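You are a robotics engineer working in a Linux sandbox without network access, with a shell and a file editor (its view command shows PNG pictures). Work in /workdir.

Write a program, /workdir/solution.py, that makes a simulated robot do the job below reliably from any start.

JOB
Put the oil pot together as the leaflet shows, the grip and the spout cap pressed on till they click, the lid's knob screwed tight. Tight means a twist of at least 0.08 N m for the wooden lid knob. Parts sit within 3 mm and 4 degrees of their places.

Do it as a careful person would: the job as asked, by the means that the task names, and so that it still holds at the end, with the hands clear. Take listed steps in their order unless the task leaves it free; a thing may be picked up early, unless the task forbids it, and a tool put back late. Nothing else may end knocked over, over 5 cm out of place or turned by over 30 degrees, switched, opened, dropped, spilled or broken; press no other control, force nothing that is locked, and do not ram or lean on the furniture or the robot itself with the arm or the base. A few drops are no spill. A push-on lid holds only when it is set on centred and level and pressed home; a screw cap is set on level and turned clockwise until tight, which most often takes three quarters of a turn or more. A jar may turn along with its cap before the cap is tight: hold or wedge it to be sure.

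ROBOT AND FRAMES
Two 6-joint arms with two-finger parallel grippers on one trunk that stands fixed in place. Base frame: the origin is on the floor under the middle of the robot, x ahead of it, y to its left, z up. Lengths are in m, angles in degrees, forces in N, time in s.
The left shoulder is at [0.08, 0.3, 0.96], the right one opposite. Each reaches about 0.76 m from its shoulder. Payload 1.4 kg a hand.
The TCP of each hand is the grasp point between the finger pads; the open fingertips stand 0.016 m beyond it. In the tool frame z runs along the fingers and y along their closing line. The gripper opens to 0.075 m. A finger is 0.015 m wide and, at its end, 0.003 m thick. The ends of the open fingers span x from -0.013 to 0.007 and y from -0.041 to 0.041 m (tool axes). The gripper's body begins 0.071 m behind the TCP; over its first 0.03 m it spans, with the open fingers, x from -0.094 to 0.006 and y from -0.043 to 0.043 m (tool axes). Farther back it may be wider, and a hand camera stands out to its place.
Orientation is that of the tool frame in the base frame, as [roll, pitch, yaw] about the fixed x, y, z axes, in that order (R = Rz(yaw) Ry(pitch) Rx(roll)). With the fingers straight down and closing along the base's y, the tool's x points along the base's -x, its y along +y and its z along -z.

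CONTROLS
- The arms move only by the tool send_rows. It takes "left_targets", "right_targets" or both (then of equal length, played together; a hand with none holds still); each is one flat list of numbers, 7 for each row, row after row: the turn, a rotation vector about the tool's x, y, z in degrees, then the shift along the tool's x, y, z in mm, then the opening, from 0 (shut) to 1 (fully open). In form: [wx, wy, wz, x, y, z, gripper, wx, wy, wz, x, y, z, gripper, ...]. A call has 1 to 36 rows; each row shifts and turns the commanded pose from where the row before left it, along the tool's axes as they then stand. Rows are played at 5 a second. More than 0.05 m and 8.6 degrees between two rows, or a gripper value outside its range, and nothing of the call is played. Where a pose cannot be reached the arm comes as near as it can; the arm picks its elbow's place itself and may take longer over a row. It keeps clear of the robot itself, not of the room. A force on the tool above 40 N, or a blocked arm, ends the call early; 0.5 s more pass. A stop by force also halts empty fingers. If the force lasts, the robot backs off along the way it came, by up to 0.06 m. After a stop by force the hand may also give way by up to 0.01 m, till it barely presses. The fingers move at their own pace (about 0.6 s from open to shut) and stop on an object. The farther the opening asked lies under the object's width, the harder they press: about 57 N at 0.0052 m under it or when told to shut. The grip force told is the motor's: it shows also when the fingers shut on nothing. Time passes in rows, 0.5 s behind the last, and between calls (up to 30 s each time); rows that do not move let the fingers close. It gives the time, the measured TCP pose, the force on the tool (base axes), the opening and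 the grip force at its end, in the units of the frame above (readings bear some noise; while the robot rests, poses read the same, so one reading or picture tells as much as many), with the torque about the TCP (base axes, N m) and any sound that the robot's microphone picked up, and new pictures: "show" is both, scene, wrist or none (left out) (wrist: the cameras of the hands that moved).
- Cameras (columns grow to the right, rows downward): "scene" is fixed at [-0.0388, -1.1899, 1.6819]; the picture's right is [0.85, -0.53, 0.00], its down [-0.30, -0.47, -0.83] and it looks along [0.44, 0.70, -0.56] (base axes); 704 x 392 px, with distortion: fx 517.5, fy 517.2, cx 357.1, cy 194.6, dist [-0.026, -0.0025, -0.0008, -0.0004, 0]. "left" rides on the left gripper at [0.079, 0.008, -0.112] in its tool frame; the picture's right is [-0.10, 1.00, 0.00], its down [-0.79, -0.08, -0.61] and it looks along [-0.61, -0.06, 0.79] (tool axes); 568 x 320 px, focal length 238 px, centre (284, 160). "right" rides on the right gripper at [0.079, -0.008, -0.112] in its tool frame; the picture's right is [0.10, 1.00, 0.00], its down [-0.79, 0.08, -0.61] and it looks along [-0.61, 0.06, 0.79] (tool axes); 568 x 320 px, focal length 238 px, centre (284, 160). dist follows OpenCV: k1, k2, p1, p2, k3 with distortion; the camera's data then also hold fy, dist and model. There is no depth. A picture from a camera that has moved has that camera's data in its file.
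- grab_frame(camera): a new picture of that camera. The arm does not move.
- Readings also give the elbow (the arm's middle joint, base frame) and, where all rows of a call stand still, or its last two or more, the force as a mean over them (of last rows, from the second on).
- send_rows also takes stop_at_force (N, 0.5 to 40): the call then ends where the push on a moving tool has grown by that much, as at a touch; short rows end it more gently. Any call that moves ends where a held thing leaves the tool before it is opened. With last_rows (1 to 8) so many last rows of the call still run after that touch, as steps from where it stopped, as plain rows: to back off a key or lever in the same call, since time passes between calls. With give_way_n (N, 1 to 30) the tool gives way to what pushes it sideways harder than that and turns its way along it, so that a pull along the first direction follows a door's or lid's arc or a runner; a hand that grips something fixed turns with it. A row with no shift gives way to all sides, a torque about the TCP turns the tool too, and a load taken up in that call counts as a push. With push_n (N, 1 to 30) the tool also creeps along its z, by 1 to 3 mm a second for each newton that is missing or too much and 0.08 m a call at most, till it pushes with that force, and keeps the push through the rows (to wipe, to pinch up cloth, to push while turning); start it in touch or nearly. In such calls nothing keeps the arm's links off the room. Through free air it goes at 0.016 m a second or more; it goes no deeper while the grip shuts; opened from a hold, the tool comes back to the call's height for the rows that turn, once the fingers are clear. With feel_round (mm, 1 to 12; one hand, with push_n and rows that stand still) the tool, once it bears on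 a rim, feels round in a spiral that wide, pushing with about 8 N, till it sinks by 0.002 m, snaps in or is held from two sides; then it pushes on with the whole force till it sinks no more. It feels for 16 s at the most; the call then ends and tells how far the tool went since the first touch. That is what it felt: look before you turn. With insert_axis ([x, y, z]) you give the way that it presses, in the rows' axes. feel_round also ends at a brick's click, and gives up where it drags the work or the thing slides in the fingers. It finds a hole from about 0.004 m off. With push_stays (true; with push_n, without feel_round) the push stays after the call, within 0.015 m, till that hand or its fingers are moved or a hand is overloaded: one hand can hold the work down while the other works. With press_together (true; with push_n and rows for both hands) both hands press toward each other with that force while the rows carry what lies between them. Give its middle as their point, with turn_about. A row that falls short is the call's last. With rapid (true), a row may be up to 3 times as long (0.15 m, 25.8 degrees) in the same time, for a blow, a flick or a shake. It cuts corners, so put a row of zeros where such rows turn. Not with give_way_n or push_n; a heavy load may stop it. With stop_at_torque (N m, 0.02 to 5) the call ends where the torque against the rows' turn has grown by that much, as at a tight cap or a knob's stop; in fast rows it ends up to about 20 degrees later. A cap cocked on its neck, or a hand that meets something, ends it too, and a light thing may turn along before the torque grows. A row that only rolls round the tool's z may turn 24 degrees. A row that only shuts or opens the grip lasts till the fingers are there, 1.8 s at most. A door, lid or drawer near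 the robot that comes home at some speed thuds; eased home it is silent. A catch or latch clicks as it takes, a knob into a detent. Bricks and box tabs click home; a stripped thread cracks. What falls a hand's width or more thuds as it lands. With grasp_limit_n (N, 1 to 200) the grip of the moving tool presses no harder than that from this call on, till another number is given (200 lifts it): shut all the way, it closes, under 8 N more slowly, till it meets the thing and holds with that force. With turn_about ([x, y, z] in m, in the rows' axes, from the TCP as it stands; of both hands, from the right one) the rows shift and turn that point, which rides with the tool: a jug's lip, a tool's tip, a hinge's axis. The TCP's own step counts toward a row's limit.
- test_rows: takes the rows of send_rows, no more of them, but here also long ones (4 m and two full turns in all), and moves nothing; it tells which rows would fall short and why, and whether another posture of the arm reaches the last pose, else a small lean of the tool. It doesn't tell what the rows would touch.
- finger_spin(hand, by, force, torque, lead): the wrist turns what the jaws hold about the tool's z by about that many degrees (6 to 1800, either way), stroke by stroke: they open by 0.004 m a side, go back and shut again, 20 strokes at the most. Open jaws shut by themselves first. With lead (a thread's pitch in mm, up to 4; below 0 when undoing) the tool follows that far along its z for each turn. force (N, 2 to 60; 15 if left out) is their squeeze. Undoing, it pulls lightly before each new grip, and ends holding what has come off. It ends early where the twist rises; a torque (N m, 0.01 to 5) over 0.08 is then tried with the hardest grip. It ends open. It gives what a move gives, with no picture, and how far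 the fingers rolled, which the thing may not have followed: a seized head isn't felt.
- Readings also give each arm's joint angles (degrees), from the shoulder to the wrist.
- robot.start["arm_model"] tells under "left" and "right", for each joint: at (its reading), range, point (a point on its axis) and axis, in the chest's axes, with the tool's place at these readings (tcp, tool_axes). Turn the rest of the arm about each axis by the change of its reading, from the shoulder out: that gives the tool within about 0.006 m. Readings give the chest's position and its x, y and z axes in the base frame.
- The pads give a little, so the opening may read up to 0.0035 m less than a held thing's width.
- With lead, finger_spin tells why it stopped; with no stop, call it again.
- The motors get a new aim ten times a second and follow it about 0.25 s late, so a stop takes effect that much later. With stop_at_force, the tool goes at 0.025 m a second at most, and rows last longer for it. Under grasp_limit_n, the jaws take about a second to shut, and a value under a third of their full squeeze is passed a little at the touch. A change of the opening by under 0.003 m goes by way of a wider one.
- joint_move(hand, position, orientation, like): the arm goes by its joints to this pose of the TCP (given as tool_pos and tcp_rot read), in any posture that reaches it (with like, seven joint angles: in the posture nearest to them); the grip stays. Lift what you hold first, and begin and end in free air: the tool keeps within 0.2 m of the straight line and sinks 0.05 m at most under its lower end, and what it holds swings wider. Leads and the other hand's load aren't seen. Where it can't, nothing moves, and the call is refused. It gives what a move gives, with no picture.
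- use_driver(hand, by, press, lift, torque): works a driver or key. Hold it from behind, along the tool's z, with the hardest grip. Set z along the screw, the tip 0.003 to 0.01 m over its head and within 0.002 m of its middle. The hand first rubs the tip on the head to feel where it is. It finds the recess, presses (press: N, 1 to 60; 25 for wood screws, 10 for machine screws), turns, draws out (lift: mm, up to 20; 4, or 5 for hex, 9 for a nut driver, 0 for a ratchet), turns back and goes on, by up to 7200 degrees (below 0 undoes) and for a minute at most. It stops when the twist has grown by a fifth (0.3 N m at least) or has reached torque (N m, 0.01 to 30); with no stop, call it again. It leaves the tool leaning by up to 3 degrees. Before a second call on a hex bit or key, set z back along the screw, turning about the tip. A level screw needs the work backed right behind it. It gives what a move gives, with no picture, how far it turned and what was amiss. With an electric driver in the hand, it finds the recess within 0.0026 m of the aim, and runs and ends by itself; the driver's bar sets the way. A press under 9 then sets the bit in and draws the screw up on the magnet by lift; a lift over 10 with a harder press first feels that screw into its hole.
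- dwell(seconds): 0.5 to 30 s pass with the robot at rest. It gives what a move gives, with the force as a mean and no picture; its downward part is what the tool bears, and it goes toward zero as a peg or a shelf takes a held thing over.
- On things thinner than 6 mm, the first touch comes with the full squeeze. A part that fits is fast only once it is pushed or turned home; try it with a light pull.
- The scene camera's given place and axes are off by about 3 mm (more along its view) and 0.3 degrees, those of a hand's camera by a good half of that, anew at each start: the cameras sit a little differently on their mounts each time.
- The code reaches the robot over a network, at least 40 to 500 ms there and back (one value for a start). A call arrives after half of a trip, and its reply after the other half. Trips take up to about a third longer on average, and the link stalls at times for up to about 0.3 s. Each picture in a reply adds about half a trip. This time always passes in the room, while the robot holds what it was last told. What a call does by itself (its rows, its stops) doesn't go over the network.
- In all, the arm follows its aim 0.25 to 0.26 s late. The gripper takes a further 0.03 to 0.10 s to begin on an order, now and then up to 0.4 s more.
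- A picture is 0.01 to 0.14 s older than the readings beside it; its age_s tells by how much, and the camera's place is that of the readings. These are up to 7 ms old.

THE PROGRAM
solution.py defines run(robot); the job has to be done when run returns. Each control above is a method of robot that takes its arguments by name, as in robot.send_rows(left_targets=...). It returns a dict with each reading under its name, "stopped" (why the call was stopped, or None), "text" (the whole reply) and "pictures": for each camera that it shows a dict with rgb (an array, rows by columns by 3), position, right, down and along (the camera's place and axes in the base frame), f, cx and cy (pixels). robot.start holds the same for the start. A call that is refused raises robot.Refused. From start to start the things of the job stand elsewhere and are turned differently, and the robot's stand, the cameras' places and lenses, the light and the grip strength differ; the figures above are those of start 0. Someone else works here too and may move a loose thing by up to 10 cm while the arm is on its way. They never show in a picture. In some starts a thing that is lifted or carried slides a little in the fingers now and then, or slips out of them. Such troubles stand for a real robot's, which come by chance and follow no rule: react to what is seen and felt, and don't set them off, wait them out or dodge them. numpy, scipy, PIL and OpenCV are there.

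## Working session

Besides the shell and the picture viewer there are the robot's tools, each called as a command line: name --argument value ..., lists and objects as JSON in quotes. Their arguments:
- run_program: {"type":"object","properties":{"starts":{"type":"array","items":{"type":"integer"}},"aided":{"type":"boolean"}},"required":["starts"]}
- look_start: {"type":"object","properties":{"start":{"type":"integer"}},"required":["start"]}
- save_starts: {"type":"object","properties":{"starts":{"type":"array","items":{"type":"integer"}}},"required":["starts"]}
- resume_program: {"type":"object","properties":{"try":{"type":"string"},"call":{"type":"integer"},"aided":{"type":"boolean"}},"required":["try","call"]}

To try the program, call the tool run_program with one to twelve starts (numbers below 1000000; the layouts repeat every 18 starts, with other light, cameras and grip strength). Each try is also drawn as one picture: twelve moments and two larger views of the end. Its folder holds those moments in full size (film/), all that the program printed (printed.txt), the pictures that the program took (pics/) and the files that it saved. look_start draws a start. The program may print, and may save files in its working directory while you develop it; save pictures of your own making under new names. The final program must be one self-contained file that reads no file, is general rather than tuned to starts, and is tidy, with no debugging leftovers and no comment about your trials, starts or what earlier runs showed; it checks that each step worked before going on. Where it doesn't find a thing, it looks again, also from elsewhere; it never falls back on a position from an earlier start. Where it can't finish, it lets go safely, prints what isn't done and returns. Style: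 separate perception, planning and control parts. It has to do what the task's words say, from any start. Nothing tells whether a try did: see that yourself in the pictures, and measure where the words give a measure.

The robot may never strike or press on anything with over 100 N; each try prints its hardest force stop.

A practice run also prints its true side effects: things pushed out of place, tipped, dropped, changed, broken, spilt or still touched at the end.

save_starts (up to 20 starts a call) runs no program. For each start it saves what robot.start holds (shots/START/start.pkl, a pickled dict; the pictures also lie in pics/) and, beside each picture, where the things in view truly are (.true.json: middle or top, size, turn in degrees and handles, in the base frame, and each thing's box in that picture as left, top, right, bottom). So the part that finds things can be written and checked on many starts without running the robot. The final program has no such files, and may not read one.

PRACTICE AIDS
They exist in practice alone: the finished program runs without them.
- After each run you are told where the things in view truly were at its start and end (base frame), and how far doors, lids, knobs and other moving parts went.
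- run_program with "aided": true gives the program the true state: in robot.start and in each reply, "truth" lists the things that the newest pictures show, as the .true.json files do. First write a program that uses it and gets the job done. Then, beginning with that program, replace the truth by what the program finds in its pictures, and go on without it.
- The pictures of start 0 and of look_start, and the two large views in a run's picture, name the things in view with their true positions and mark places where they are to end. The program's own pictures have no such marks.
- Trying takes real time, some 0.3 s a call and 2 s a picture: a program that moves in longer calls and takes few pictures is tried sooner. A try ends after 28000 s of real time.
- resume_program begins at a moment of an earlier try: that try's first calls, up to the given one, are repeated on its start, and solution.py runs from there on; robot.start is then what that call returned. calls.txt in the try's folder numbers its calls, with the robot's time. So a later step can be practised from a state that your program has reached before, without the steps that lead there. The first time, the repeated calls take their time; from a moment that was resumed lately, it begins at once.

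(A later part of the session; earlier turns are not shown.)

```bash
cd /workdir && cat src/f_planning.py src/b_shapes.py
```

```text
# ======================================================================================
# Planning
# ======================================================================================

CRUISE = BOARD_TOP + 0.115  # over all that stands on the board
LIFT = 0.05
RELEASE = 2 * MM
TIGHT_PLAY = 2.5 * MM
RUN_UP = 8 * MM
TAB_LEAD = 1 * DEG  # screwing the knob on drags the strainer the other way

# How each part is pinched: the points (mm, with the fingers closing along y) where the lowest corner of the
# fingertips may go, the width between the pads, the play to leave a side when closing in, and the best lean.
Pinch = namedtuple("Pinch", "points width play lean")
PINCHES = {name: Pinch(np.array(points) * MM, width * MM, play * MM, lean * DEG) for name, points, width, play, lean in (
    ("grip", [(0, 0, 36)], 27.8, 8, 15), ("cap", [(0, 0, 5)], 21.8, 8, 15),
    ("cup", [(0, 51, 62), (0, -51, 62)], 1.5, 8, 15), ("cartridge", [(1, 0, 30)], 55.8, 8, 20),
    ("strainer", [(-72, 0, 11), (68, 0, 11)], 22.4, 8, 15), ("lid", [(0, 0, 17)], 23.4, 8, 15),
    ("knob", [(0, 0, 8)], 33.8, 8, 20))}

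Carry = namedtuple("Carry", "cost hand pick")  # pick: the tool's pose in the part's axes


def tool_axes(heading, lean):
    """Fingers pointing down and leaning toward the heading, with a level closing line."""
    return rotation(UP * heading) @ rotation([0, -lean, 0]) @ np.diag([-1.0, 1, -1])


def outlook(chain, inward, reach, height):
    """A tool pose high over the worktop, turned from straight ahead toward the robot's middle."""
    heading = -np.sign(chain.base[1]) * inward
    return frame(chain.base + rotation(UP * heading) @ [reach, 0, height], tool_axes(heading, 8 * DEG))


def rest_pose(chain):
    return outlook(chain, -20 * DEG, 0.24, 0.08)


def survey_poses(scene, hand):
    middle = 0.47 if scene.board is None else scene.board[:, 0].mean()
    reach = np.clip(middle - 0.14, 0.26, 0.36)
    return [outlook(scene.chains[hand], turn * DEG, reach + more, 0.07) for turn, more in ((-20, 0), (10, 0), (40, 0.03))]


@functools.lru_cache(maxsize=None)
def grasps(name):
    """The ways to hold the part, each with its lean and the tool poses (part's axes) that are alike to the part."""
    ways = []
    leans = np.arange(-150, 155, 5) if max(TILTS.get(name, [0])) > 30 else np.arange(0, 65, 5)
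    for lean, (side, point) in itertools.product(leans * DEG, enumerate(PINCHES[name].points)):
        axes = tool_axes(0, lean)
        tool = frame(point + UP * max(((PAD - TIP_CORNERS) @ axes[2]).max(), 5 * MM) - axes @ PAD, axes)
        spins = [(90, -90)[side]] if name == "strainer" else range(0, 360, 12)
        ways.append((lean, [upright((0, 0, 0), spin * DEG) @ tool for spin in spins]))
    return ways


@functools.lru_cache(maxsize=None)
def hand_cloud(opening_mm):
    """Points all over the hand in tool axes, and the extra room that each needs."""
    points, room = [CAMERA + [[6 * MM, 0, -8 * MM]]], [[0.036]]
    for number, piece in enumerate(hand_pieces(opening_mm * MM)):
        box, spacing = piece.reshape(2, 2, 2, 3), (4 if number < 4 else 12) * MM
        for axis in range(3):
            count = int(length(np.diff(box, axis=axis)).max() / spacing) + 2
            box = np.linspace(box.take(0, axis), box.take(1, axis), count, axis=axis)
        shell = np.ones(box.shape[:3], bool)
        shell[1:-1, 1:-1, 1:-1] = False
        points.append(box[shell])
        room.append(np.full(shell.sum(), 0.0 if number < 4 else 4 * MM))
    return np.vstack(points), np.concatenate(room)


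class Space:
    """The room that one hand has, with the parts and the other arm as they now stand."""

    def __init__(self, scene, hand, without=(), other_arm=True):
        self.scene, self.hand, self.chain = scene, hand, scene.chains[hand]
        self.parts = [(SHAPES[name], inverse(scene.pose(name)), name in scene.unsure) for name in scene.local
                      if name not in without and scene.root(name) != hand]
        self.load = [apply(inverse(scene.pose(hand)) @ scene.pose(name), SHAPES[name].skin())
                     for name in scene.local if name not in without and scene.root(name) == hand]
        self.other = None
        if other_arm:
            reading = scene.readings[other_hand(hand)]
            body = apply(scene.pose(other_hand(hand)), np.vstack([hand_cloud(75)[0][::3], CAMERA + cube(0.022)]))
            self.other = cKDTree(np.vstack([body, self.links(scene.chains[other_hand(hand)], reading.joints)]))

    @staticmethod
    def links(chain, joints):
        points = chain.forward(joints)[2]
        return (np.linspace(points[2:4], points[3:5], 6).reshape(-1, 1, 3) + cube(0.03)).reshape(-1, 3)

    def gap(self, tool, opening, load=(), floor=True):
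        """The least distance from the hand, and what it holds, to anything else."""
        points, room = hand_cloud(round(opening / MM))
        points = apply(tool, np.vstack([points, *self.load, *load]))
        room = np.r_[room, np.zeros(len(points) - len(room))]
        x, height = points[:, 0], points[:, 2] - BOARD_TOP
        distance = np.minimum(height + (0 if floor else 0.02) * (room == 0), np.maximum(x - 0.15, height - 0.11))
        if self.scene.board is not None:  # behind the board stand the leaflet and kitchen things
            distance = np.minimum(distance, 0.85 * (self.scene.board[1, 0] + 0.03 + 0.55 * height - x))
        for shape, to_part, unsure in self.parts:
            local = apply(to_part, points)
            outside = np.max([length(local[:, :2]) - shape.extent, local[:, 2] - shape.height, -local[:, 2]], 0)
            near = outside < 0.04
            if near.any():
                distance[near] = np.minimum(distance[near], outside[near] if unsure else shape.distance(local[near]))
        gap = (distance - room).min()
        if self.other is not None:
            own = np.vstack([points[::5], self.links(self.chain, self.chain.solve(tool))])
            gap = min(gap, self.other.query(own, distance_upper_bound=0.08)[0].min() - 0.03)
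        return min(gap, 0.04)

    def strain(self, tool, margin=3 * DEG):
        """The cost of the arm's posture at this pose; infinite out of reach."""
        joints = self.scene.joints_for(self.hand, tool)
        room = self.chain.room(joints)
        if room < margin:
            return np.inf
        stretch = (max(55 * DEG - joints[2], 0) / (15 * DEG)) ** 2
        wrist = 0.4 * (joints[5] / (90 * DEG)) ** 2 + 0.4 * ((joints[4] - np.pi / 2) / (60 * DEG)) ** 2
        shunned = sum(1.5 * np.exp(-(length(joints - mishap) / (20 * DEG)) ** 2) for mishap in self.scene.mishaps[self.hand])
        return 3 * DEG / room + stretch + wrist + shunned

    def is_clear(self, path, opening, margin):
        """Whether the tool poses keep the margin, or near their two ends as much of it as these have."""
        ends = [(pose, self.gap(pose, opening)) for pose in (path[0], path[-1])]
        for pose in path[1:-1]:
            needed = min(gap - 1.5 * MM + 0.25 * max(length((pose - end)[:3, 3]) - 0.02, 0) for end, gap in ends)
            if self.gap(pose, opening) < min(margin, needed):
                return False
        return True

    def route(self, goal, opening):
        """Tool poses that lead clear of things from where the hand is to the goal, or None."""
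        if np.isinf(self.strain(goal, 0.3 * DEG)):
            return None
        start = self.scene.pose(self.hand)
        first, last = self.chain.solve(start), self.chain.solve(goal)
        back = np.array([0, -DEG, 0, 0, 0, 0])
        lifts = sorted(itertools.product((0, 5, 10, 16, 24), repeat=2), key=sum)
        detours = [[first + a * back, last + b * back] for a, b in lifts]
        drawn_in = [np.r_[joints[0], np.radians([-15, 105, 55, 90, 0])] for joints in (first, last)]
        detours += [[first + a * back, *drawn_in, last + b * back] for a, b in lifts[::3]]
        for margin, detour in itertools.product((0.018, 0.008), detours):
            path, corners = [start], [first] + detour + [last]
            for a, b in zip(corners, corners[1:]):
                count = int(np.ceil(np.abs((b - a) * [1, 1, 0.7, 0.5, 0.5, 0.4]).max() / (2.5 * DEG)))
                path += [self.chain.forward(joints)[0] for joints in np.linspace(a, b, count + 1)[1:]]
            path = path[:max(len(path) - 1, 1)] + [goal]
            if self.is_clear(path, opening, margin):
                return path[1:]
        return None

    def viewpoints(self, target, distance, opening, preference):
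        """Tool poses from which the hand's camera has the target clear of the fingers, best first."""
        sight = np.array([-np.sin(19 * DEG), 0, np.cos(19 * DEG)])
        choices = []
        for turn, lean, stretch in itertools.product(range(-90, 91, 15), range(0, 56, 9), (1.0, 1.2, 1.45)):
            heading = self.chain.bearing(target) + turn * DEG
            axes = tool_axes(heading, lean * DEG)
            tool = frame(target - axes @ (CAMERA + sight * distance * stretch), axes)
            choices.append((self.strain(tool) + 2 * (stretch - 1) + preference(heading, lean * DEG), tool))
        choices = sorted((item for item in choices if np.isfinite(item[0])), key=lambda item: item[0])
        return (tool for _, tool in choices if self.gap(tool, opening) > 0.022)


class Stop:
    """A pose in which a part is taken up or put down, reached straight from above."""

    def __init__(self, scene, name, pose, rise, play, holds=None):
        self.pose, self.rise, self.opening = pose, rise, PINCHES[name].width + 2 * play
        self.margin = (1 if holds else 4) * DEG
        self.spaces = {hand: Space(scene, hand, [name], other_arm=False) for hand in HANDS}
        holds = holds or {(hand, number): tools for hand in HANDS for number, (_, tools) in enumerate(grasps(name))}
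        self.choices = {key: sorted((self.strain(key[0], pose @ tool), i, tool) for i, tool in enumerate(tools))
                        for key, tools in holds.items()}
        self.best = functools.lru_cache(maxsize=None)(self.choose)

    def strain(self, hand, tool):
        if tool[2, 2] > -0.24 or abs(tool[2, 1]) > 0.25 or tool[2, 0] > 0.6:
            return np.inf
        strain = self.spaces[hand].strain(raised(tool, self.rise), self.margin)
        if np.isfinite(strain):
            strain = max(strain, self.spaces[hand].strain(tool, self.margin))
        return strain + 15 * tool[2, 1] ** 2

    def least(self, key):
        return self.choices[key][0][0]

    def choose(self, key):
        """The cost and tool pose (part's axes) of the best among the alike poses for this hand and grasp."""
        best = np.inf, None
        for strain, _, tool in self.choices[key]:
            if strain >= best[0]:
                break
            gap = min(self.spaces[key[0]].gap(raised(self.pose @ tool, height), self.opening, floor=False)
                      for height in (0, 0.015, 0.035))
            cost = strain + 3 * max(1 - gap / 0.012, 0) ** 2
            if gap > 0.4 * MM * self.margin / DEG and cost < best[0]:
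                best = cost, tool
        return best


def carry_bounds(name, start, end):
    """For each hand and grasp the least that a carry can cost, and the share of its lean in that; lowest first."""
    leans = [(lean - PINCHES[name].lean) ** 2 / (25 * DEG) ** 2 for lean, _ in grasps(name)]
    return sorted((leans[key[1]] + start.least(key) + end.least(key), leans[key[1]], key) for key in start.choices)


def plan_carry(name, start, end):
    """The best hand and grasp to take the part from one stop to another."""
    best = Carry(np.inf, None, None)
    for bound, leaning, key in carry_bounds(name, start, end):
        if bound >= best.cost:
            break
        taking, pick = start.best(key)
        if leaning + taking + end.best(key)[0] < best.cost:
            best = Carry(leaning + taking + end.best(key)[0], key[0], pick)
    return best


def free_places(scene, name, lying):
    """Poses on the board in which the part can stand, or else lie, clear of the others."""
    if lying and 90 not in TILTS.get(name, ()):
        return
    shape, margin = SHAPES[name], min(SHAPES[name].radius + 0.03, 0.06)
    others = [(SHAPES[part], inverse(scene.pose(part))) for part in scene.local if part != name]
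    headings = np.arange(0, 360, 30 if name == "strainer" or lying else 360) * DEG
    for x, y, heading in itertools.product(*(np.arange(low + margin, high - margin, 0.06) for low, high in scene.board.T), headings):
        pose = shifted(resting(name, 100 * DEG * lying, heading), (x, y, BOARD_TOP))
        if all(other.distance(apply(to_other @ pose, shape.skin())).min() > 0.03 for other, to_other in others):
            yield pose


def plan_relay(scene, name, start, holds=None):
    """A carry to a place on the board from which, gripped anew, the part can go on to its seat; and that place."""
    end = seat_stop(scene, name)
    best = np.inf, Carry(np.inf, None, None), None
    for lying in (False, True):
        options = []
        for pose in free_places(scene, name, lying):
            onward = Stop(scene, name, pose, LIFT, PINCHES[name].play)
            place = Stop(scene, name, pose, LIFT, RELEASE, holds) if holds else onward
            options.append((carry_bounds(name, start or place, place)[0][0] + carry_bounds(name, onward, end)[0][0], place, onward))
        for bound, place, onward in sorted(options, key=lambda item: item[0])[:25]:
            if bound >= best[0]:
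                break
            first = plan_carry(name, start or place, place)
            cost = first.cost + plan_carry(name, onward, end).cost + length(place.pose[:3, 3] - scene.middle(name))
            if cost < best[0]:
                best = cost, first, place.pose
        if best[2] is not None:
            break
    return best[1:]


def seat_pose(scene, name):
    """Where the part goes: between the middles of the pot and of the part under it, if it has play there."""
    pot, foot = scene.pose("pot"), apply(scene.pose(SEATS[name].carrier), SEATS[name].foot)
    if name in ("strainer", "lid"):
        foot = foot + np.clip(apply(pot, foot_on_pot(name)) - foot, -MM, MM)
    return frame(foot, pot[:3, :3] @ rotation(UP * TAB_LEAD * (name == "strainer")))


def seat_stop(scene, name, holds=None):
    """The part's place on the pot. The fingers that hold the cartridge may not fit all the way down."""
    pose, short = seat_pose(scene, name), 0.02 if name == "cartridge" else 0.0
    rise = max(SEATS[name].depth + 0.014, CRUISE - pose[2, 3])
    return Stop(scene, name, raised(pose, short), rise - short, RELEASE, holds)


def taking_stop(scene, name, play):
    pose = scene.pose(name)
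    rise = max(LIFT, CRUISE - apply(pose, PINCHES[name].points[0])[2])
    if scene.carrier[name]:
        rise = max(SEATS[name].depth + 0.014 - scene.misfit(name)[2], 0.03)
    return Stop(scene, name, pose, rise, play)


def holding(scene, name):
    """The hold that a hand now has on the part, in the form that stops take."""
    spins = [0] if name == "strainer" else range(0, 360, 6)
    return {(scene.carrier[name], 0): [upright((0, 0, 0), spin * DEG) @ inverse(scene.local[name]) for spin in spins]}


def plan_taking(scene, name):
    """Where and how to take the part: so that it can go straight to its seat, or else by way of the board."""
    for play in (PINCHES[name].play, TIGHT_PLAY):
        start = taking_stop(scene, name, play)
        carry = plan_carry(name, start, seat_stop(scene, name))
        carry = carry if carry.hand else plan_relay(scene, name, start)[0]
        if carry.hand:
            break
    return start, carry


def plan_aside(scene, name):
    """The nearest place on the board where the held part can be set down, or None."""
    for lying in (False, True):
        for pose in sorted(free_places(scene, name, lying), key=lambda pose: length(pose[:3, 3] - scene.middle(name))):
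            stop = Stop(scene, name, pose, LIFT, RELEASE, holding(scene, name))
            if plan_carry(name, stop, stop).hand:
                return pose
    return None


def plan_straightening(scene, name):
    """Where (pot's axes) to take the part's handle so that the part sits in the middle of its place."""
    pose = inverse(scene.pose("pot")) @ scene.pose(HANDLES[name])
    turn = TAB_LEAD - yaw_of(pose) if name == "strainer" else 0.0
    return frame(UP * pose[2, 3], rotation(UP * turn) @ pose[:3, :3])


def plan_push(scene, way):
    """The hand, and its pose in the strainer's axes, with one fingertip set to push the tab that way along x."""
    pose, straight = scene.pose("strainer"), seat_pose(scene, "strainer")
    _, half_width, end, _, height = SHAPES["strainer"].plates[0]
    cloud = hand_cloud(round(FULL_OPENING / MM))[0]
    best = Carry(np.inf, None, None)
    for hand, side in itertools.product(HANDS, (-1, 1)):
        before, after = (Space(scene, hand, without, other_arm=False) for without in ([], ["strainer"]))
        tip = cloud[(cloud[:, 2] > -0.01) & (cloud[:, 1] * side > 0)]
        for turn, lean, roll in itertools.product(range(-60, 61, 10), range(10, 61, 10), range(-40, 41, 10)):
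            heading = before.chain.bearing(pose[:3, 3]) + turn * DEG
            axes = pose[:3, :3].T @ tool_axes(heading, lean * DEG) @ rotation(UP * roll * DEG)
            points = tip @ axes.T
            cut = points[np.abs(points[:, 2] - points[:, 2].min() - 7 * MM) < 2.5 * MM]
            touch = frame([-way * half_width, end + 8 * MM, height] - cut[(way * cut[:, 0]).argmax()], axes)
            start = pose @ shifted(touch, [-way * RUN_UP, 0, 0])
            cost = max(before.strain(tool) for tool in (raised(start, 0.025), start, straight @ touch))
            if cost < best.cost:
                gap = min(after.gap(straight @ touch, FULL_OPENING),
                          *(before.gap(raised(start, rise * MM), FULL_OPENING) for rise in (0, 6, 12, 18)))
                cost += 3 * max(1 - gap / RUN_UP, 0) ** 2 if gap > 3 * MM else np.inf
                best = min(best, Carry(cost, hand, touch), key=lambda carry: carry.cost)
    return best[1:]


def plan_strokes(scene):
    """The hand, its pose from the knob's foot in the middle of a stroke, and the stroke's angle."""
    foot = seat_pose(scene, "knob")[:3, 3]
    step, opening = 6 * DEG, PINCHES["knob"].width + 2 * PINCHES["knob"].play
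    best = np.inf, None, None, None
    for hand, (lean, tools) in itertools.product(HANDS, grasps("knob")):
        if not 0 <= lean < 60 * DEG:
            continue
        space = Space(scene, hand, ["knob"], other_arm=False)
        poses = [upright(foot, space.chain.bearing(foot) + k * step) @ tools[0] for k in range(-12, 13)]
        strains = [space.strain(pose, 5 * DEG) if np.isfinite(space.strain(raised(pose, 0.035), DEG))
                   and space.gap(pose, opening) > 0.008 else np.inf for pose in poses]
        for half in range(3, 11):
            for middle in range(half, len(poses) - half):
                cost = (lean / (25 * DEG)) ** 2 + 3 * (8 / half) ** 2 + max(strains[middle - half:middle + half + 1])
                if cost < best[0]:
                    best = cost, hand, shifted(poses[middle], -foot), 2 * half * step
    return best[1:]


def bore(radius, depth):
    return (0, depth), (radius, depth, HOLE), (radius, 0, HOLE)


SHAPES = {
    "pot": Shape([profile(CREAM, (0, 0), (55, 0), (57.9, 3), (57.9, 99), (56, 99), (56, 3), (0, 3)),
                  profile(STEEL, (0, 0), (4.6, 0), (4.6, 17), (12, 17), (12, 21.6), (4.8, 21.6), (4.8, 60.4),
                          (0, 60.4), x=97),
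                  profile(CREAM, (0, 60), (7.6, 60), (7.6, 78.3), (11, 78.3), (11, 82.3), (7, 82.3), (7, 91.5),
                          (5.6, 93.3), (4.4, 93.3), (0, 93.3, BLACK), x=-84.2)],
                 plates=[(57, 88, -8, 8, 19.3)], ring=(57, 98.9, 3)),
    "cup": Shape([profile(RED, (0, 0), (30.4, 0), (30.4, 32), (51.4, 32), (52.6, 33.7), (52.6, 57.6), (59.6, 57.6),
                          (59.6, 58.6), (51.4, 58.6), (51.4, 78), (50.6, 78), (50.6, 32.6), (30, 32.4), (30, 1),
                          (0, 1))]),
    "cartridge": Shape([profile(CREAM, (0, 0), (25, 0), (27.9, 2), (27.9, 9), (27.9, 34.3, BLACK), (27.9, 40.5),
                                (0, 40.5))]),
    "strainer": Shape([profile(STEEL, (0, 0), (29.5, 0), (48.4, 23), (55.5, 23), (55.5, 23.7), (47.6, 23.7),
                               (30.9, 2.2), (0, 2.2))], plates=[(-11.2, 11.2, -82, -54, 23.7)]),
    "grip": Shape([profile(WOOD, *bore(5, 40), (13.9, 0), (13.9, 60.8), (9.1, 66), (0, 66))]),
    "knob": Shape([profile(WOOD, *bore(3, 10), (10.6, 0), (10.6, 12), (16.9, 13), (16.9, 22), (13, 26), (0, 26))]),
    "cap": Shape([profile(RED, *bore(7.5, 12), (10.9, 0), (10.9, 15.7), (9.1, 18), (0, 18))]),
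    "lid": Shape([profile(CREAM, (0, 0), (43, 0), (43, 8.1), (55.4, 8.1), (11.7, 16.3), (11.7, 25.6, STEEL),
                          (2.8, 25.6, STEEL), (2.8, 35, STEEL), (0, 35, STEEL))], ring=(55.4, 8.1, 2)),
}

# Where each part goes, in the leaflet's order: on which part, the place of its foot there, how far it slides in,
# and how proud it may seem to stand once it is set on.
Seat = namedtuple("Seat", "carrier foot depth proud")
SEATS = {name: Seat(carrier, np.array([x, 0, z]) * MM, depth * MM, proud * MM) for name, carrier, x, z, depth, proud in (
    ("grip", "pot", 97, 21.6, 39, 3), ("cap", "pot", -84.2, 82.3, 11, 3), ("cup", "pot", 0, 44, 56, 4),
    ("cartridge", "cup", 0, 4, 74, 6), ("strainer", "cup", 0, 55.6, 23, 3), ("lid", "strainer", 0, 18.8, 6, 3),
    ("knob", "lid", 0, 25.6, 9.4, 6))}
CLICKING = ("grip", "cap")
LOOSE = ("cup", "strainer", "lid")
HANDLES = {"strainer": "strainer", "lid": "knob"}  # what is pinched to shift a part where it sits


def foot_on_pot(name):
    return np.zeros(3) if name == "pot" else SEATS[name].foot + foot_on_pot(SEATS[name].carrier)


# Cuts through a finger from its tip back, in tool axes (mm): z, the far edge's x and the thickness.
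FINGER_CUTS = np.array([(16, -6, 2.5), (-10, -30, 6), (-30, -53, 13.5), (-50, -92, 21), (-70, -94, 21)]) * MM
FINGER_EDGE = 6.5 * MM
TIP_CORNERS = np.array([(x, 0, FINGER_CUTS[0, 0]) for x in (FINGER_CUTS[0, 1], FINGER_EDGE)])
PAD = np.array([-1, 0, 11]) * MM
PALM = np.array(list(itertools.product((-94, 4), (-44, 44), (-62, -100)))) * MM
MOTOR = np.array(list(itertools.product((-74, -14), (-30, 30), (-100, -200)))) * MM
CAMERA = np.array([79, 0, -112]) * MM


def hand_pieces(opening):
    """The hand as convex pieces of eight corners, the fingertips first."""
    fingers = [np.array([((cut[1], FINGER_EDGE)[near], side * (opening / 2 + outer * cut[2]), cut[0])
                         for near in (0, 1) for outer in (0, 1) for cut in FINGER_CUTS[i:i + 2]])
               for i in range(len(FINGER_CUTS) - 1) for side in (-1, 1)]
    return fingers + [PALM, MOTOR]


def cube(half):
    return np.array(list(itertools.product((-half, half), repeat=3)))


class Hull:
    """A dark body made of convex pieces, each given by its corners."""

    def __init__(self, pieces):
        planes = [np.unique(ConvexHull(piece).equations.round(6), axis=0) for piece in pieces]
        self.first = np.cumsum([0] + [len(some) for some in planes[:-1]])
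        self.planes = np.vstack(planes) - [0, 0, 0, 1.5 * MM]

    def cast(self, origin, rays):
        """How far along each ray it first meets the body, and the material there."""
        closing = rays @ self.planes[:, :3].T + 1e-12
        t = -(self.planes[:, :3] @ origin + self.planes[:, 3]) / closing
        enter = np.maximum.reduceat(np.where(closing < 0, t, -np.inf), self.first, axis=1)
        leave = np.minimum.reduceat(np.where(closing > 0, t, np.inf), self.first, axis=1)
        depth = np.where((enter > 0) & (enter < leave), enter, np.inf).min(1)
        return depth, np.where(np.isfinite(depth), BLACK, BOARD)


class Backdrop:
    """What shows behind all else: the board, given by its lowest and highest x and y, and the room."""

    DEPTH = 100.0

    def __init__(self, board):
        self.low, self.high = board[0] + 6 * MM, board[1] - 6 * MM

    def cast(self, origin, rays):
        spots = origin[:2] + rays[:, :2] * (BOARD_TOP - origin[2]) / np.minimum(rays[:, 2:], -1e-9)
        on_board = ((spots > self.low) & (spots < self.high)).all(1)
        return np.full(len(rays), self.DEPTH), np.where(on_board, BOARD, ROOM)
```

```bash
cd /workdir && cat src/c_vision.py src/d_filter.py
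```

```text
# ======================================================================================
# Perception: pictures and edge fitting
# ======================================================================================

# log(red / green) of each material; shadows hardly change it.
HUE = np.array([-0.32, 1.1, 0.42, 0.06, 0.02, 0.0, 0.0, 0.08])

Edges = namedtuple("Edges", "points pixels normals sides ring scale")
Fit = namedtuple("Fit", "pose information gradient share count sought")


def hue(colours):
    return np.log((colours[..., 0] + 6) / (colours[..., 1] + 6))


def yellowness(colours):
    return np.log((colours[..., 1] + 6) / (colours[..., 2] + 6))


def lightness(colours):
    return np.log(colours.mean(-1) + 10)


def is_green(colours):
    red, yellow = hue(colours), yellowness(colours)
    return (red < -0.08) & (yellow > 0.05) & (yellow - red > 0.34)


def is_glaring(colours):
    return colours.min(-1) > 240


def colour_cast(rgb, otherwise):
    """How much redder and less blue than in white light the picture shows the green board, if it shows it."""
    colours = cv2.resize(rgb, None, fx=0.25, fy=0.25, interpolation=cv2.INTER_AREA).astype(float)
    green = colours[is_green(colours) & (colours.max(-1) < 245)]
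    return np.median(hue(green) + yellowness(green)) / 2 + 0.012 if len(green) > 150 else otherwise


class View:
    """One picture, freed of its colour cast, with its lens and the readings that go with it."""

    def __init__(self, camera, picture, readings, last_cast):
        self.camera, self.readings = camera, readings
        rgb = np.ascontiguousarray(picture["rgb"], np.uint8)
        self.cast = colour_cast(rgb, last_cast)
        unclipped = np.clip((255.0 - rgb.min(-1, keepdims=True)) / 40, 0, 1)
        self.rgb = np.clip(rgb * np.exp(self.cast * unclipped * [-1, 0, 1]), 0, 255).round().astype(np.uint8)
        self.size = np.array(self.rgb.shape[1::-1])
        self.focal = np.array([picture["f"], picture.get("fy", picture["f"])])
        self.centre = np.array([picture["cx"], picture["cy"]]) - 0.5
        self.distortion = picture.get("dist")
        axes = np.column_stack([picture["right"], picture["down"], picture["along"]])
        self.told_pose = step_to_pose(pose_to_step(frame(picture["position"], axes)))

    def project(self, points):
        """Pixels of points given in the camera's axes."""
        xy = points[..., :2] / np.maximum(points[..., 2:], 0.005)
        if self.distortion is not None:
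            k1, k2, p1, p2, k3 = self.distortion
            xy = np.clip(xy, -1.8, 1.8)
            x, y, r2 = xy[..., 0], xy[..., 1], (xy ** 2).sum(-1)
            bounded = np.minimum(r2, 3.0)
            gain = 1 + bounded * (k1 + bounded * (k2 + bounded * k3))
            xy = np.stack([x * gain + 2 * p1 * x * y + p2 * (r2 + 2 * x * x),
                           y * gain + 2 * p2 * x * y + p1 * (r2 + 2 * y * y)], -1)
        return xy * self.focal + self.centre

    def rays(self, pixels):
        """Directions, in the camera's axes, of these pixels."""
        rays = np.c_[(pixels - self.centre) / self.focal, np.ones(len(pixels))]
        for _ in range(4):
            rays[:, :2] += (pixels - self.project(rays)) / self.focal
        return rays

    def lattice(self, spacing):
        """Pixels spread evenly over the picture, as rows by columns by 2."""
        return np.stack(np.meshgrid(*(np.arange(0, size, spacing) + (spacing - 1) / 2 for size in self.size)), -1)

    def shows(self, pixels):
        return ((pixels > 2) & (pixels < self.size - 3)).all(-1)

    def colours(self, pixels):
        """Colours at a two-dimensional array of pixels."""
        colours = cv2.remap(self.rgb, pixels.astype(np.float32), None, cv2.INTER_LINEAR, borderMode=cv2.BORDER_REPLICATE)
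        return colours.astype(np.float32)


def cast_all(placed, rays):
    """Depth and material of the nearest of the (shape, pose in the camera) along each ray."""
    hits = [shape.cast(inverse(pose)[:3, 3], rays @ pose[:3, :3]) for shape, pose in placed]
    depth, material = (np.array(column) for column in zip(*hits))
    return depth.min(0), material[depth.argmin(0), np.arange(len(rays))]


def visible_edges(view, shape, pose, others, beyond=0.0):
    """The edges that the shape shows at this pose in the camera, with the materials on their two sides."""
    pixel = max(pose[2, 3], 0.08) / view.focal[0]
    outline = shape.outline(inverse(pose)[:3, 3], 2.5 * pixel)
    points, tangents, ring = (column[length(outline[0][:, :2]) >= beyond] for column in outline)
    seen, tangents = apply(pose, points), tangents @ pose[:3, :3].T
    across = np.cross(tangents, seen)
    across /= length(across)[:, None]
    depth, material = cast_all([(shape, pose)] + others, np.vstack([seen - 1e-4 * across, seen + 1e-4 * across]))
    buried = ((1 - depth.reshape(2, -1)) * length(seen)).min(0)
    keep = (buried < np.where(ring, 3, 0.5) * MM) & (seen[:, 2] > 0.04)
    pixels = view.project(seen)
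    along = view.project(seen + 1e-4 * tangents) - pixels
    sideways = (view.project(seen + 1e-4 * across) - pixels) / 1e-4
    normals = along[:, ::-1] * [1, -1] / (length(along)[:, None] + 1e-12)
    scale = (normals * sideways).sum(1)
    edges = Edges(points, pixels, normals * np.sign(scale)[:, None], material.reshape(2, -1).T, ring, np.abs(scale))
    return select(edges, keep)


def select(edges, keep):
    return Edges(*(column[keep] for column in edges))


def expected_steps(edges):
    """Signs of the steps in hue and in lightness across each edge, 0 where they are not known."""
    change = HUE[edges.sides[:, 1]] - HUE[edges.sides[:, 0]]
    hole = edges.sides == HOLE
    darker = hole | (edges.sides == BLACK) & (edges.sides[:, ::-1] == CREAM)
    return np.sign(change) * (np.abs(change) > 0.2) * ~(edges.ring | hole.any(1)), 1.0 * darker[:, 0] - darker[:, 1]


def is_telling(edges):
    hue_sign, light_sign = expected_steps(edges)
    return (hue_sign != 0) | (light_sign != 0) | edges.ring


def edge_strength(edges, before, middle, after):
    """From 0 to 1, how well the colours across each edge (edges by trials by 3) match what it should show."""
    hue_sign, light_sign = (sign[:, None] for sign in expected_steps(edges))
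    hue_before, hue_after = hue(before), hue(after)
    light_step = lightness(after) - lightness(before)
    warm = HUE[edges.sides].max(1)[:, None]
    warm_seen = np.maximum(hue_before, hue_after)
    by_hue = np.clip(hue_sign * (hue_after - hue_before) / (0.14 + 0.22 * warm) - 0.3, 0, 1)
    by_hue *= np.where(warm > 0.2, warm_seen > 0.1 * warm, np.abs(warm_seen) < 0.28)
    by_light = np.clip(light_sign * light_step / 0.4 - 0.3, 0, 1)
    by_shade = np.clip(np.abs(light_step) / 0.25 - 0.25, 0, 0.7)
    redder = (hue(middle) - warm_seen) * (0.5 + middle[..., 1] / 150)  # glare makes the ring pale
    by_ring = np.clip(redder / 0.06 - 0.2, 0, 1) * (hue(middle) > -0.06)
    return np.where(edges.ring[:, None], by_ring, np.where(hue_sign, by_hue, np.where(light_sign, by_light, by_shade)))


def edge_candidates(view, shape, edges, reach):
    """Offsets (px) along each edge's normal at which the picture has such an edge, and their strengths."""
    pad = 10
    offsets = np.arange(-2 * reach - pad, 2 * reach + pad + 1) / 2
    across = edges.pixels[:, None] + offsets[:, None] * edges.normals[:, None]
    along = (edges.normals[:, ::-1] * [1, -1])[:, None]
    colours = sum(view.colours(across + k * along) for k in (-1, 0, 1)) / 3
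    slopes = gaussian_filter1d(colours, 1.3, axis=1, order=1)
    colours = gaussian_filter1d(colours, 0.7, axis=1)
    rows, columns = np.arange(len(across))[:, None], np.arange(pad - 1, len(offsets) - pad + 1)
    response = length(slopes)[:, columns]
    half = np.zeros((len(across), 1), int)
    if edges.ring.any():
        half[edges.ring, 0] = np.clip(np.round(edges.scale[edges.ring] * shape.ring[2]), 2, 5)
        redder = slopes[..., 0] - slopes[..., 1]
        both = np.sqrt(np.maximum(redder[rows, columns - half], 0) * np.maximum(-redder[rows, columns + half], 0))
        response = np.where(edges.ring[:, None], both, response)
    left, middle, right = response[:, :-2], response[:, 1:-1], response[:, 2:]
    peak = (middle > left) & (middle >= right)
    columns = columns[1:-1]
    strength = edge_strength(edges, colours[rows, columns - half - 3], colours[:, columns], colours[rows, columns + half + 3])
    return offsets[columns] + peak * 0.25 * (right - left) / np.maximum(2 * middle - left - right, 1e-6), strength * peak


def pose_jacobian(view, pose, edges):
    """How each edge moves along its normal (px) with a shift and turn of the part in its own axes."""
    seen = apply(pose, edges.points)
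    slope = np.stack([((view.project(seen + 1e-5 * axis) - edges.pixels) * edges.normals).sum(1)
                      for axis in pose[:3, :3].T], 1) / 1e-5
    return np.hstack([slope, np.cross(edges.points, slope)])


def best_shift(edges, telling, strength, reach):
    """Each edge's offset (px) under the shift of the whole outline that meets most candidates."""
    grid = np.array(list(itertools.product(np.arange(-reach, reach + 1), repeat=2)))
    grid = grid[length(grid) <= reach]
    blurred = gaussian_filter1d(maximum_filter1d(strength[telling], 5, axis=1), 1.5, axis=1)
    index = np.round(2 * (edges.normals[telling] @ grid.T + reach)).astype(int)
    score = np.take_along_axis(blurred, index, 1).sum(0) * (1 - 0.15 * length(grid) / reach)
    return edges.normals @ grid[score.argmax()]


def fit_shape(view, shape, guess, covariance, others, reach, sure=False):
    """Fits the shape's pose in the camera to the picture, starting within reach (px) of the guess.

    Where the part is sure to be there, mere changes of shade will do if it shows few edges of colour.
    """
    prior = np.zeros((7, 7))
    prior[:6, :6], prior[6, 6] = np.linalg.inv(covariance), 1 / 0.2 ** 2  # the last is the outline's bleed, px
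    pose = guess
    for stage, widths in enumerate(((3.0, 2.5, 2.0, 1.5), (1.5, 1.1, 0.8), (0.8, 0.7, 0.7))):
        edges = visible_edges(view, shape, pose, others)
        edges = select(edges, view.shows(edges.pixels))
        telling = is_telling(edges)
        telling |= sure and telling.sum() < 0.2 * len(telling)
        if telling.sum() < 8:
            return None
        offsets, strength = edge_candidates(view, shape, edges, reach + 3 if stage == 0 else 5)
        jacobian = np.c_[pose_jacobian(view, pose, edges), expected_steps(edges)[0]]
        to_guess = np.r_[pose_to_step(inverse(pose) @ guess), 0]
        expected = best_shift(edges, telling, strength[:, 6:-6], reach) if stage == 0 else np.zeros(len(telling))
        trust = np.where(edges.ring, 2.0, np.where(telling, 1.0, 0.5 * (stage > 0))) / 0.7 ** 2
        for width in widths:
            liking = strength * np.exp(-0.5 * ((offsets - expected[:, None]) / width) ** 2)
            found = offsets[np.arange(len(offsets)), liking.argmax(1)]
            weighted = jacobian.T * liking.max(1) * trust / max(1.0, width ** 2)
            information, gradient = weighted @ jacobian, weighted @ found
            step = np.linalg.solve(information + prior, gradient + prior @ to_guess)
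            expected = jacobian @ step
        pose = pose @ step_to_pose(step[:6])
    met = telling & (liking.max(1) > 0.25)
    glare = is_glaring(view.colours(edges.pixels[:, None] + edges.normals[:, None] * [[-2], [2]])).any(1)
    sought = np.where(edges.ring & glare & ~met, 0.3, telling).sum()
    gradient = gradient - information[:, :6] @ step[:6]
    bleed = information[:6, 6] / (information[6, 6] + prior[6, 6])
    return Fit(pose, information[:6, :6] - np.outer(bleed, information[6, :6]), gradient[:6] - bleed * gradient[6],
               met.sum() / sought, met.sum(), sought)


def face_spots(shape, pose, others):
    """Points (camera's axes) spread over what the shape shows of itself, and their materials."""
    skin = apply(pose, shape.skin(12))
    flat = skin[:, :2] / np.maximum(skin[:, 2:], 0.02)
    shares = np.array(list(itertools.product(np.linspace(0.16, 0.84, 6), repeat=2)))
    rays = np.c_[flat.min(0) + shares * np.ptp(flat, axis=0), np.ones(len(shares))]
    depth, material = cast_all([(shape, pose)], rays)
    keep = depth < (cast_all(others, rays)[0] if others else np.inf)
    return rays[keep] * depth[keep, None], material[keep]


def looks_like(materials, colours):
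    """Whether the colours (spots by trials by 3) may be those of the spots' materials."""
    red, yellow = hue(colours), yellowness(colours)
    grey, bright = np.abs(red - 0.05) < 0.22, colours.mean(-1)
    pink = (red > 0.13) & (yellow < 0.3 * red) & (bright > 100)
    tests = np.stack([red < -0.17, (red > 0.4) & (red > 1.3 * yellow) | pink,
                      (red > 0.16) & (red < 0.8) & (yellow > 0.6 * red),
                      grey & (bright > 45), grey & (yellow < 0.28), grey & (bright < 85), red > -0.17])
    return tests[materials, np.arange(len(materials))]


def colour_share(view, shape, pose, others):
    """The share of the shape's face that has its colours, and the share that is in sight."""
    spots, materials = face_spots(shape, pose, others)
    pixels = view.project(spots)
    shown = view.shows(pixels)
    if not shown.any():
        return 0.0, 0.0
    matches = looks_like(materials, view.colours(pixels[:, None]))[shown]
    return matches.mean(), shown.sum() / len(face_spots(shape, pose, [])[0])


def score_shifts(view, shape, pose, shifts, is_free):
    """How well the picture shows the shape at each of many small shifts (camera's axes) of its pose."""
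    scores = np.zeros(len(shifts))
    spots, materials = face_spots(shape, pose, [])
    if len(spots) < 8:
        return scores
    pixels = view.project(spots[:, None] + shifts)
    free = is_free(pixels)
    coloured = (looks_like(materials, view.colours(pixels)) & free).sum(0) / np.maximum(free.sum(0), 1)
    likely = (free.mean(0) > 0.55) & (coloured > 0.65)
    if not likely.any():
        return scores
    edges = visible_edges(view, shape, pose, [])
    telling = np.flatnonzero(is_telling(edges))
    if len(telling) < 8:
        return scores
    edges = select(edges, telling[::1 + len(telling) // 50])
    pixels = view.project(apply(pose, edges.points)[:, None] + shifts[likely])
    free, normals = is_free(pixels), edges.normals[:, None] * np.where(edges.ring, 1.3, 0.8)[:, None, None]
    before, after = view.colours(pixels - 3 * normals), view.colours(pixels + 3 * normals)
    strength = np.max([edge_strength(edges, before, view.colours(pixels + k * normals), after) for k in (-1, 0, 1)], 0)
    scores[likely] = coloured[likely] * (strength * free).sum(0) / (0.8 * free.sum(0) + 0.2 * len(free))
    return scores


# ======================================================================================
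# Perception: where the hands, the cameras and the parts truly are
# ======================================================================================

Reading = namedtuple("Reading", "pose joints opening force slack")


def read_hand(reply, hand):
    axes = Rotation.from_euler("xyz", reply[hand + "_tcp_rot"], degrees=True).as_matrix()
    return Reading(frame(reply[hand + "_tool_pos"], axes), np.radians(reply[hand + "_joint angles"])[Chain.JOINTS],
                   reply[hand + "_gripper_width"], np.array(reply.get(hand + "_mean force", reply[hand + "_force"])),
                   np.zeros(6))


def spread(level, height, tilt, yaw):
    """Standard deviations of a pose, from mm and degrees."""
    return np.array([level * MM, level * MM, height * MM, tilt * DEG, tilt * DEG, yaw * DEG])


class Estimate:
    """A Kalman filter over the arms' joint errors, the cameras' mounts and the poses of the parts.

    A part's pose is kept relative to its carrier: the room (None), a hand or another part.
    """

    PLAY = np.array([0.06, 0.05, 0.07, 0.09, 0.09, 0.09]) * DEG
    BACKLASH = np.array([0.07, 0.0, 0.0, 0.0, 0.025, 0.025]) * DEG

    def __init__(self, chains):
        self.chains = chains
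        blocks = {"scene": spread(3, 6, 0.35, 0.35)}
        for hand in HANDS:
            blocks[hand, "foot"] = spread(4.5, 3, 0.35, 0.2)
            blocks[hand, "offset"] = np.array([0.4, 0.5, 0.7, 2.5, 2.0, 3.0]) * DEG
            blocks[hand, "sag"] = np.full(3, 0.8 * DEG)
            blocks[hand, "play"] = self.PLAY
            blocks[hand] = spread(2, 2.5, 0.25, 0.25)
        blocks.update({name: spread(1, 1, 1, 1) for name in SHAPES})
        ends = np.cumsum([len(block) for block in blocks.values()])
        self.at = {key: slice(end - len(block), end) for (key, block), end in zip(blocks.items(), ends)}
        self.mean = np.zeros(ends[-1])
        root = np.diag(np.concatenate(list(blocks.values())))
        for hand in HANDS:
            foot, wrist = self.at[hand, "foot"].start, self.at[hand, "offset"].start + 3
            root[foot, wrist] = 0.22 * root[wrist, wrist]  # the readings err more in angle than in place
            self.mean[foot + 4] = -0.9 * DEG
            self.mean[self.at[hand, "sag"]] = np.array([1.5, 0.4, 1.3]) * DEG
        self.covariance = root @ root.T
        self.readings, self.local, self.carrier = {}, {}, {}

    def note(self, reply):
        """Takes up new readings; the play of the joints is forgotten as they move."""
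        readings = {hand: read_hand(reply, hand) for hand in HANDS}
        for hand, before in self.readings.items():
            moved = readings[hand].joints - before.joints
            readings[hand].slack[:] = np.clip(before.slack - moved, -self.BACKLASH, self.BACKLASH)
            kept = np.exp(-0.02 - np.abs(moved).max() / (8 * DEG))
            self.fade((hand, "play"), kept, self.PLAY * np.sqrt(1 - kept ** 2))
        self.readings = readings

    def fade(self, key, kept, deviation):
        at = self.at[key]
        self.mean[at] *= kept
        self.covariance[at] *= np.reshape(kept, (-1, 1))
        self.covariance[:, at] *= kept
        self.covariance[at, at] += np.diag(deviation ** 2) if deviation.ndim == 1 else deviation @ deviation.T

    def place(self, name, carrier, local, deviation):
        """Starts the part's pose afresh."""
        self.carrier[name], self.local[name] = carrier, local
        self.fade(name, 0.0, deviation)

    def loosen(self, name, deviation):
        self.fade(name, 1.0, deviation)

    def relax(self, name, local, kept, deviation):
        """Keeps only these shares of how the part's pose differs from the given one."""
        self.local[name] = local @ step_to_pose(pose_to_step(inverse(local) @ self.local[name]) * kept)
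        self.fade(name, kept, deviation)

    def turn(self, name, angle):
        """Turns the part about its own axis."""
        spin = upright((0, 0, 0), angle)
        self.local[name] = self.local[name] @ spin
        change = np.eye(len(self.mean))
        change[self.at[name], self.at[name]] = adjoint(inverse(spin))
        self.covariance = change @ self.covariance @ change.T

    def forget(self, name):
        self.local.pop(name, None)
        self.carrier.pop(name, None)

    def correction(self, hand, joints, slack=0.0):
        """What turns the hand's read pose into the true one, and its twists by the filter's state."""
        chain = self.chains[hand]
        offset, play, sag = (self.at[hand, key] for key in ("offset", "play", "sag"))
        read, by_joint, _ = chain.forward(joints)
        levers = (skew(read[:3, 3]) @ by_joint[3:] - by_joint[:3])[2, 1:4]
        errors = self.mean[offset] + self.mean[play] + slack
        errors[1:4] += self.mean[sag] * levers
        true, by_joint, _ = chain.forward(joints + errors)
        foot, twists = self.adjusted((hand, "foot"), frame(chain.base), np.zeros((6, len(self.mean))))
        twists[:, offset] = twists[:, play] = by_joint
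        twists[:, sag] = by_joint[:, 1:4] * levers
        return foot @ frame(-chain.base) @ true @ inverse(read), twists

    def joints_for(self, hand, pose):
        """About the joint angles that are read when the hand truly has this pose."""
        chain = self.chains[hand]
        foot = frame(chain.base) @ step_to_pose(self.mean[self.at[hand, "foot"]]) @ frame(-chain.base)
        joints = chain.solve(inverse(foot) @ pose) - self.mean[self.at[hand, "offset"]]
        reach = length((pose[:3, 3] - chain.base)[:2])
        joints[1:3] += self.mean[self.at[hand, "sag"]][:2] * [-reach, -0.7 * reach]
        return joints

    def aim_for(self, hand, pose):
        """The pose that is read when the hand truly has this one."""
        return inverse(self.correction(hand, self.joints_for(hand, pose))[0]) @ pose

    def locate(self, name, readings=None):
        """Pose of a hand or part (None: the room) in the base frame, and its twists by the state."""
        if name is None:
            return np.eye(4), np.zeros((6, len(self.mean)))
        if name in HANDS:
            reading = (readings or self.readings)[name]
            change, twists = self.correction(name, reading.joints, reading.slack)
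            return change @ reading.pose, twists
        pose, twists = self.locate(self.carrier[name], readings)
        return self.adjusted(name, pose @ self.local[name], twists)

    def locate_camera(self, view):
        if view.camera not in HANDS:
            return self.adjusted(view.camera, view.told_pose, self.locate(None)[1])
        pose, twists = self.locate(view.camera, view.readings)
        return self.adjusted(view.camera, pose @ inverse(view.readings[view.camera].pose) @ view.told_pose, twists)

    def adjusted(self, key, pose, twists):
        pose = pose @ step_to_pose(self.mean[self.at[key]])
        twists[:, self.at[key]] = adjoint(pose)
        return pose, twists

    @staticmethod
    def relative(viewer, thing):
        return inverse(viewer[0]) @ thing[0], adjoint(inverse(thing[0])) @ (thing[1] - viewer[1])

    def in_view(self, view, name):
        return self.relative(self.locate_camera(view), self.locate(name, view.readings))

    def pose(self, name):
        return self.locate(name)[0]

    def fuse(self, view, name, fit, gate):
        """Takes up a fit, unless it is more surprising (chi square) than the gate. Tells whether it did."""
        floor = np.diag(spread(1, 1, 0, 0) * length(fit.pose[:3, 3]) * 0.8 + spread(0, 0, 0.15, 0.1)) ** 2
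        damping = np.linalg.inv(np.eye(6) + fit.information @ floor)
        information, gradient = damping @ fit.information, damping @ fit.gradient
        before = self.mean
        for _ in range(3):
            pose, twists = self.in_view(view, name)
            residual = gradient - information @ (pose_to_step(inverse(fit.pose) @ pose) + twists @ (before - self.mean))
            shared = self.covariance @ twists.T
            gain = np.linalg.inv(np.eye(6) + information @ twists @ shared)
            pull = gain @ residual
            self.mean = before + shared @ pull
        self.surprise = pull @ twists @ shared @ pull
        if self.surprise > gate:
            self.mean = before
            return False
        self.covariance = self.covariance - shared @ gain @ information @ shared.T
        self.covariance = (self.covariance + self.covariance.T) / 2
        for part in self.local:
            self.local[part] = self.local[part] @ step_to_pose(self.mean[self.at[part]])
            self.mean[self.at[part]] = 0
        return True
```

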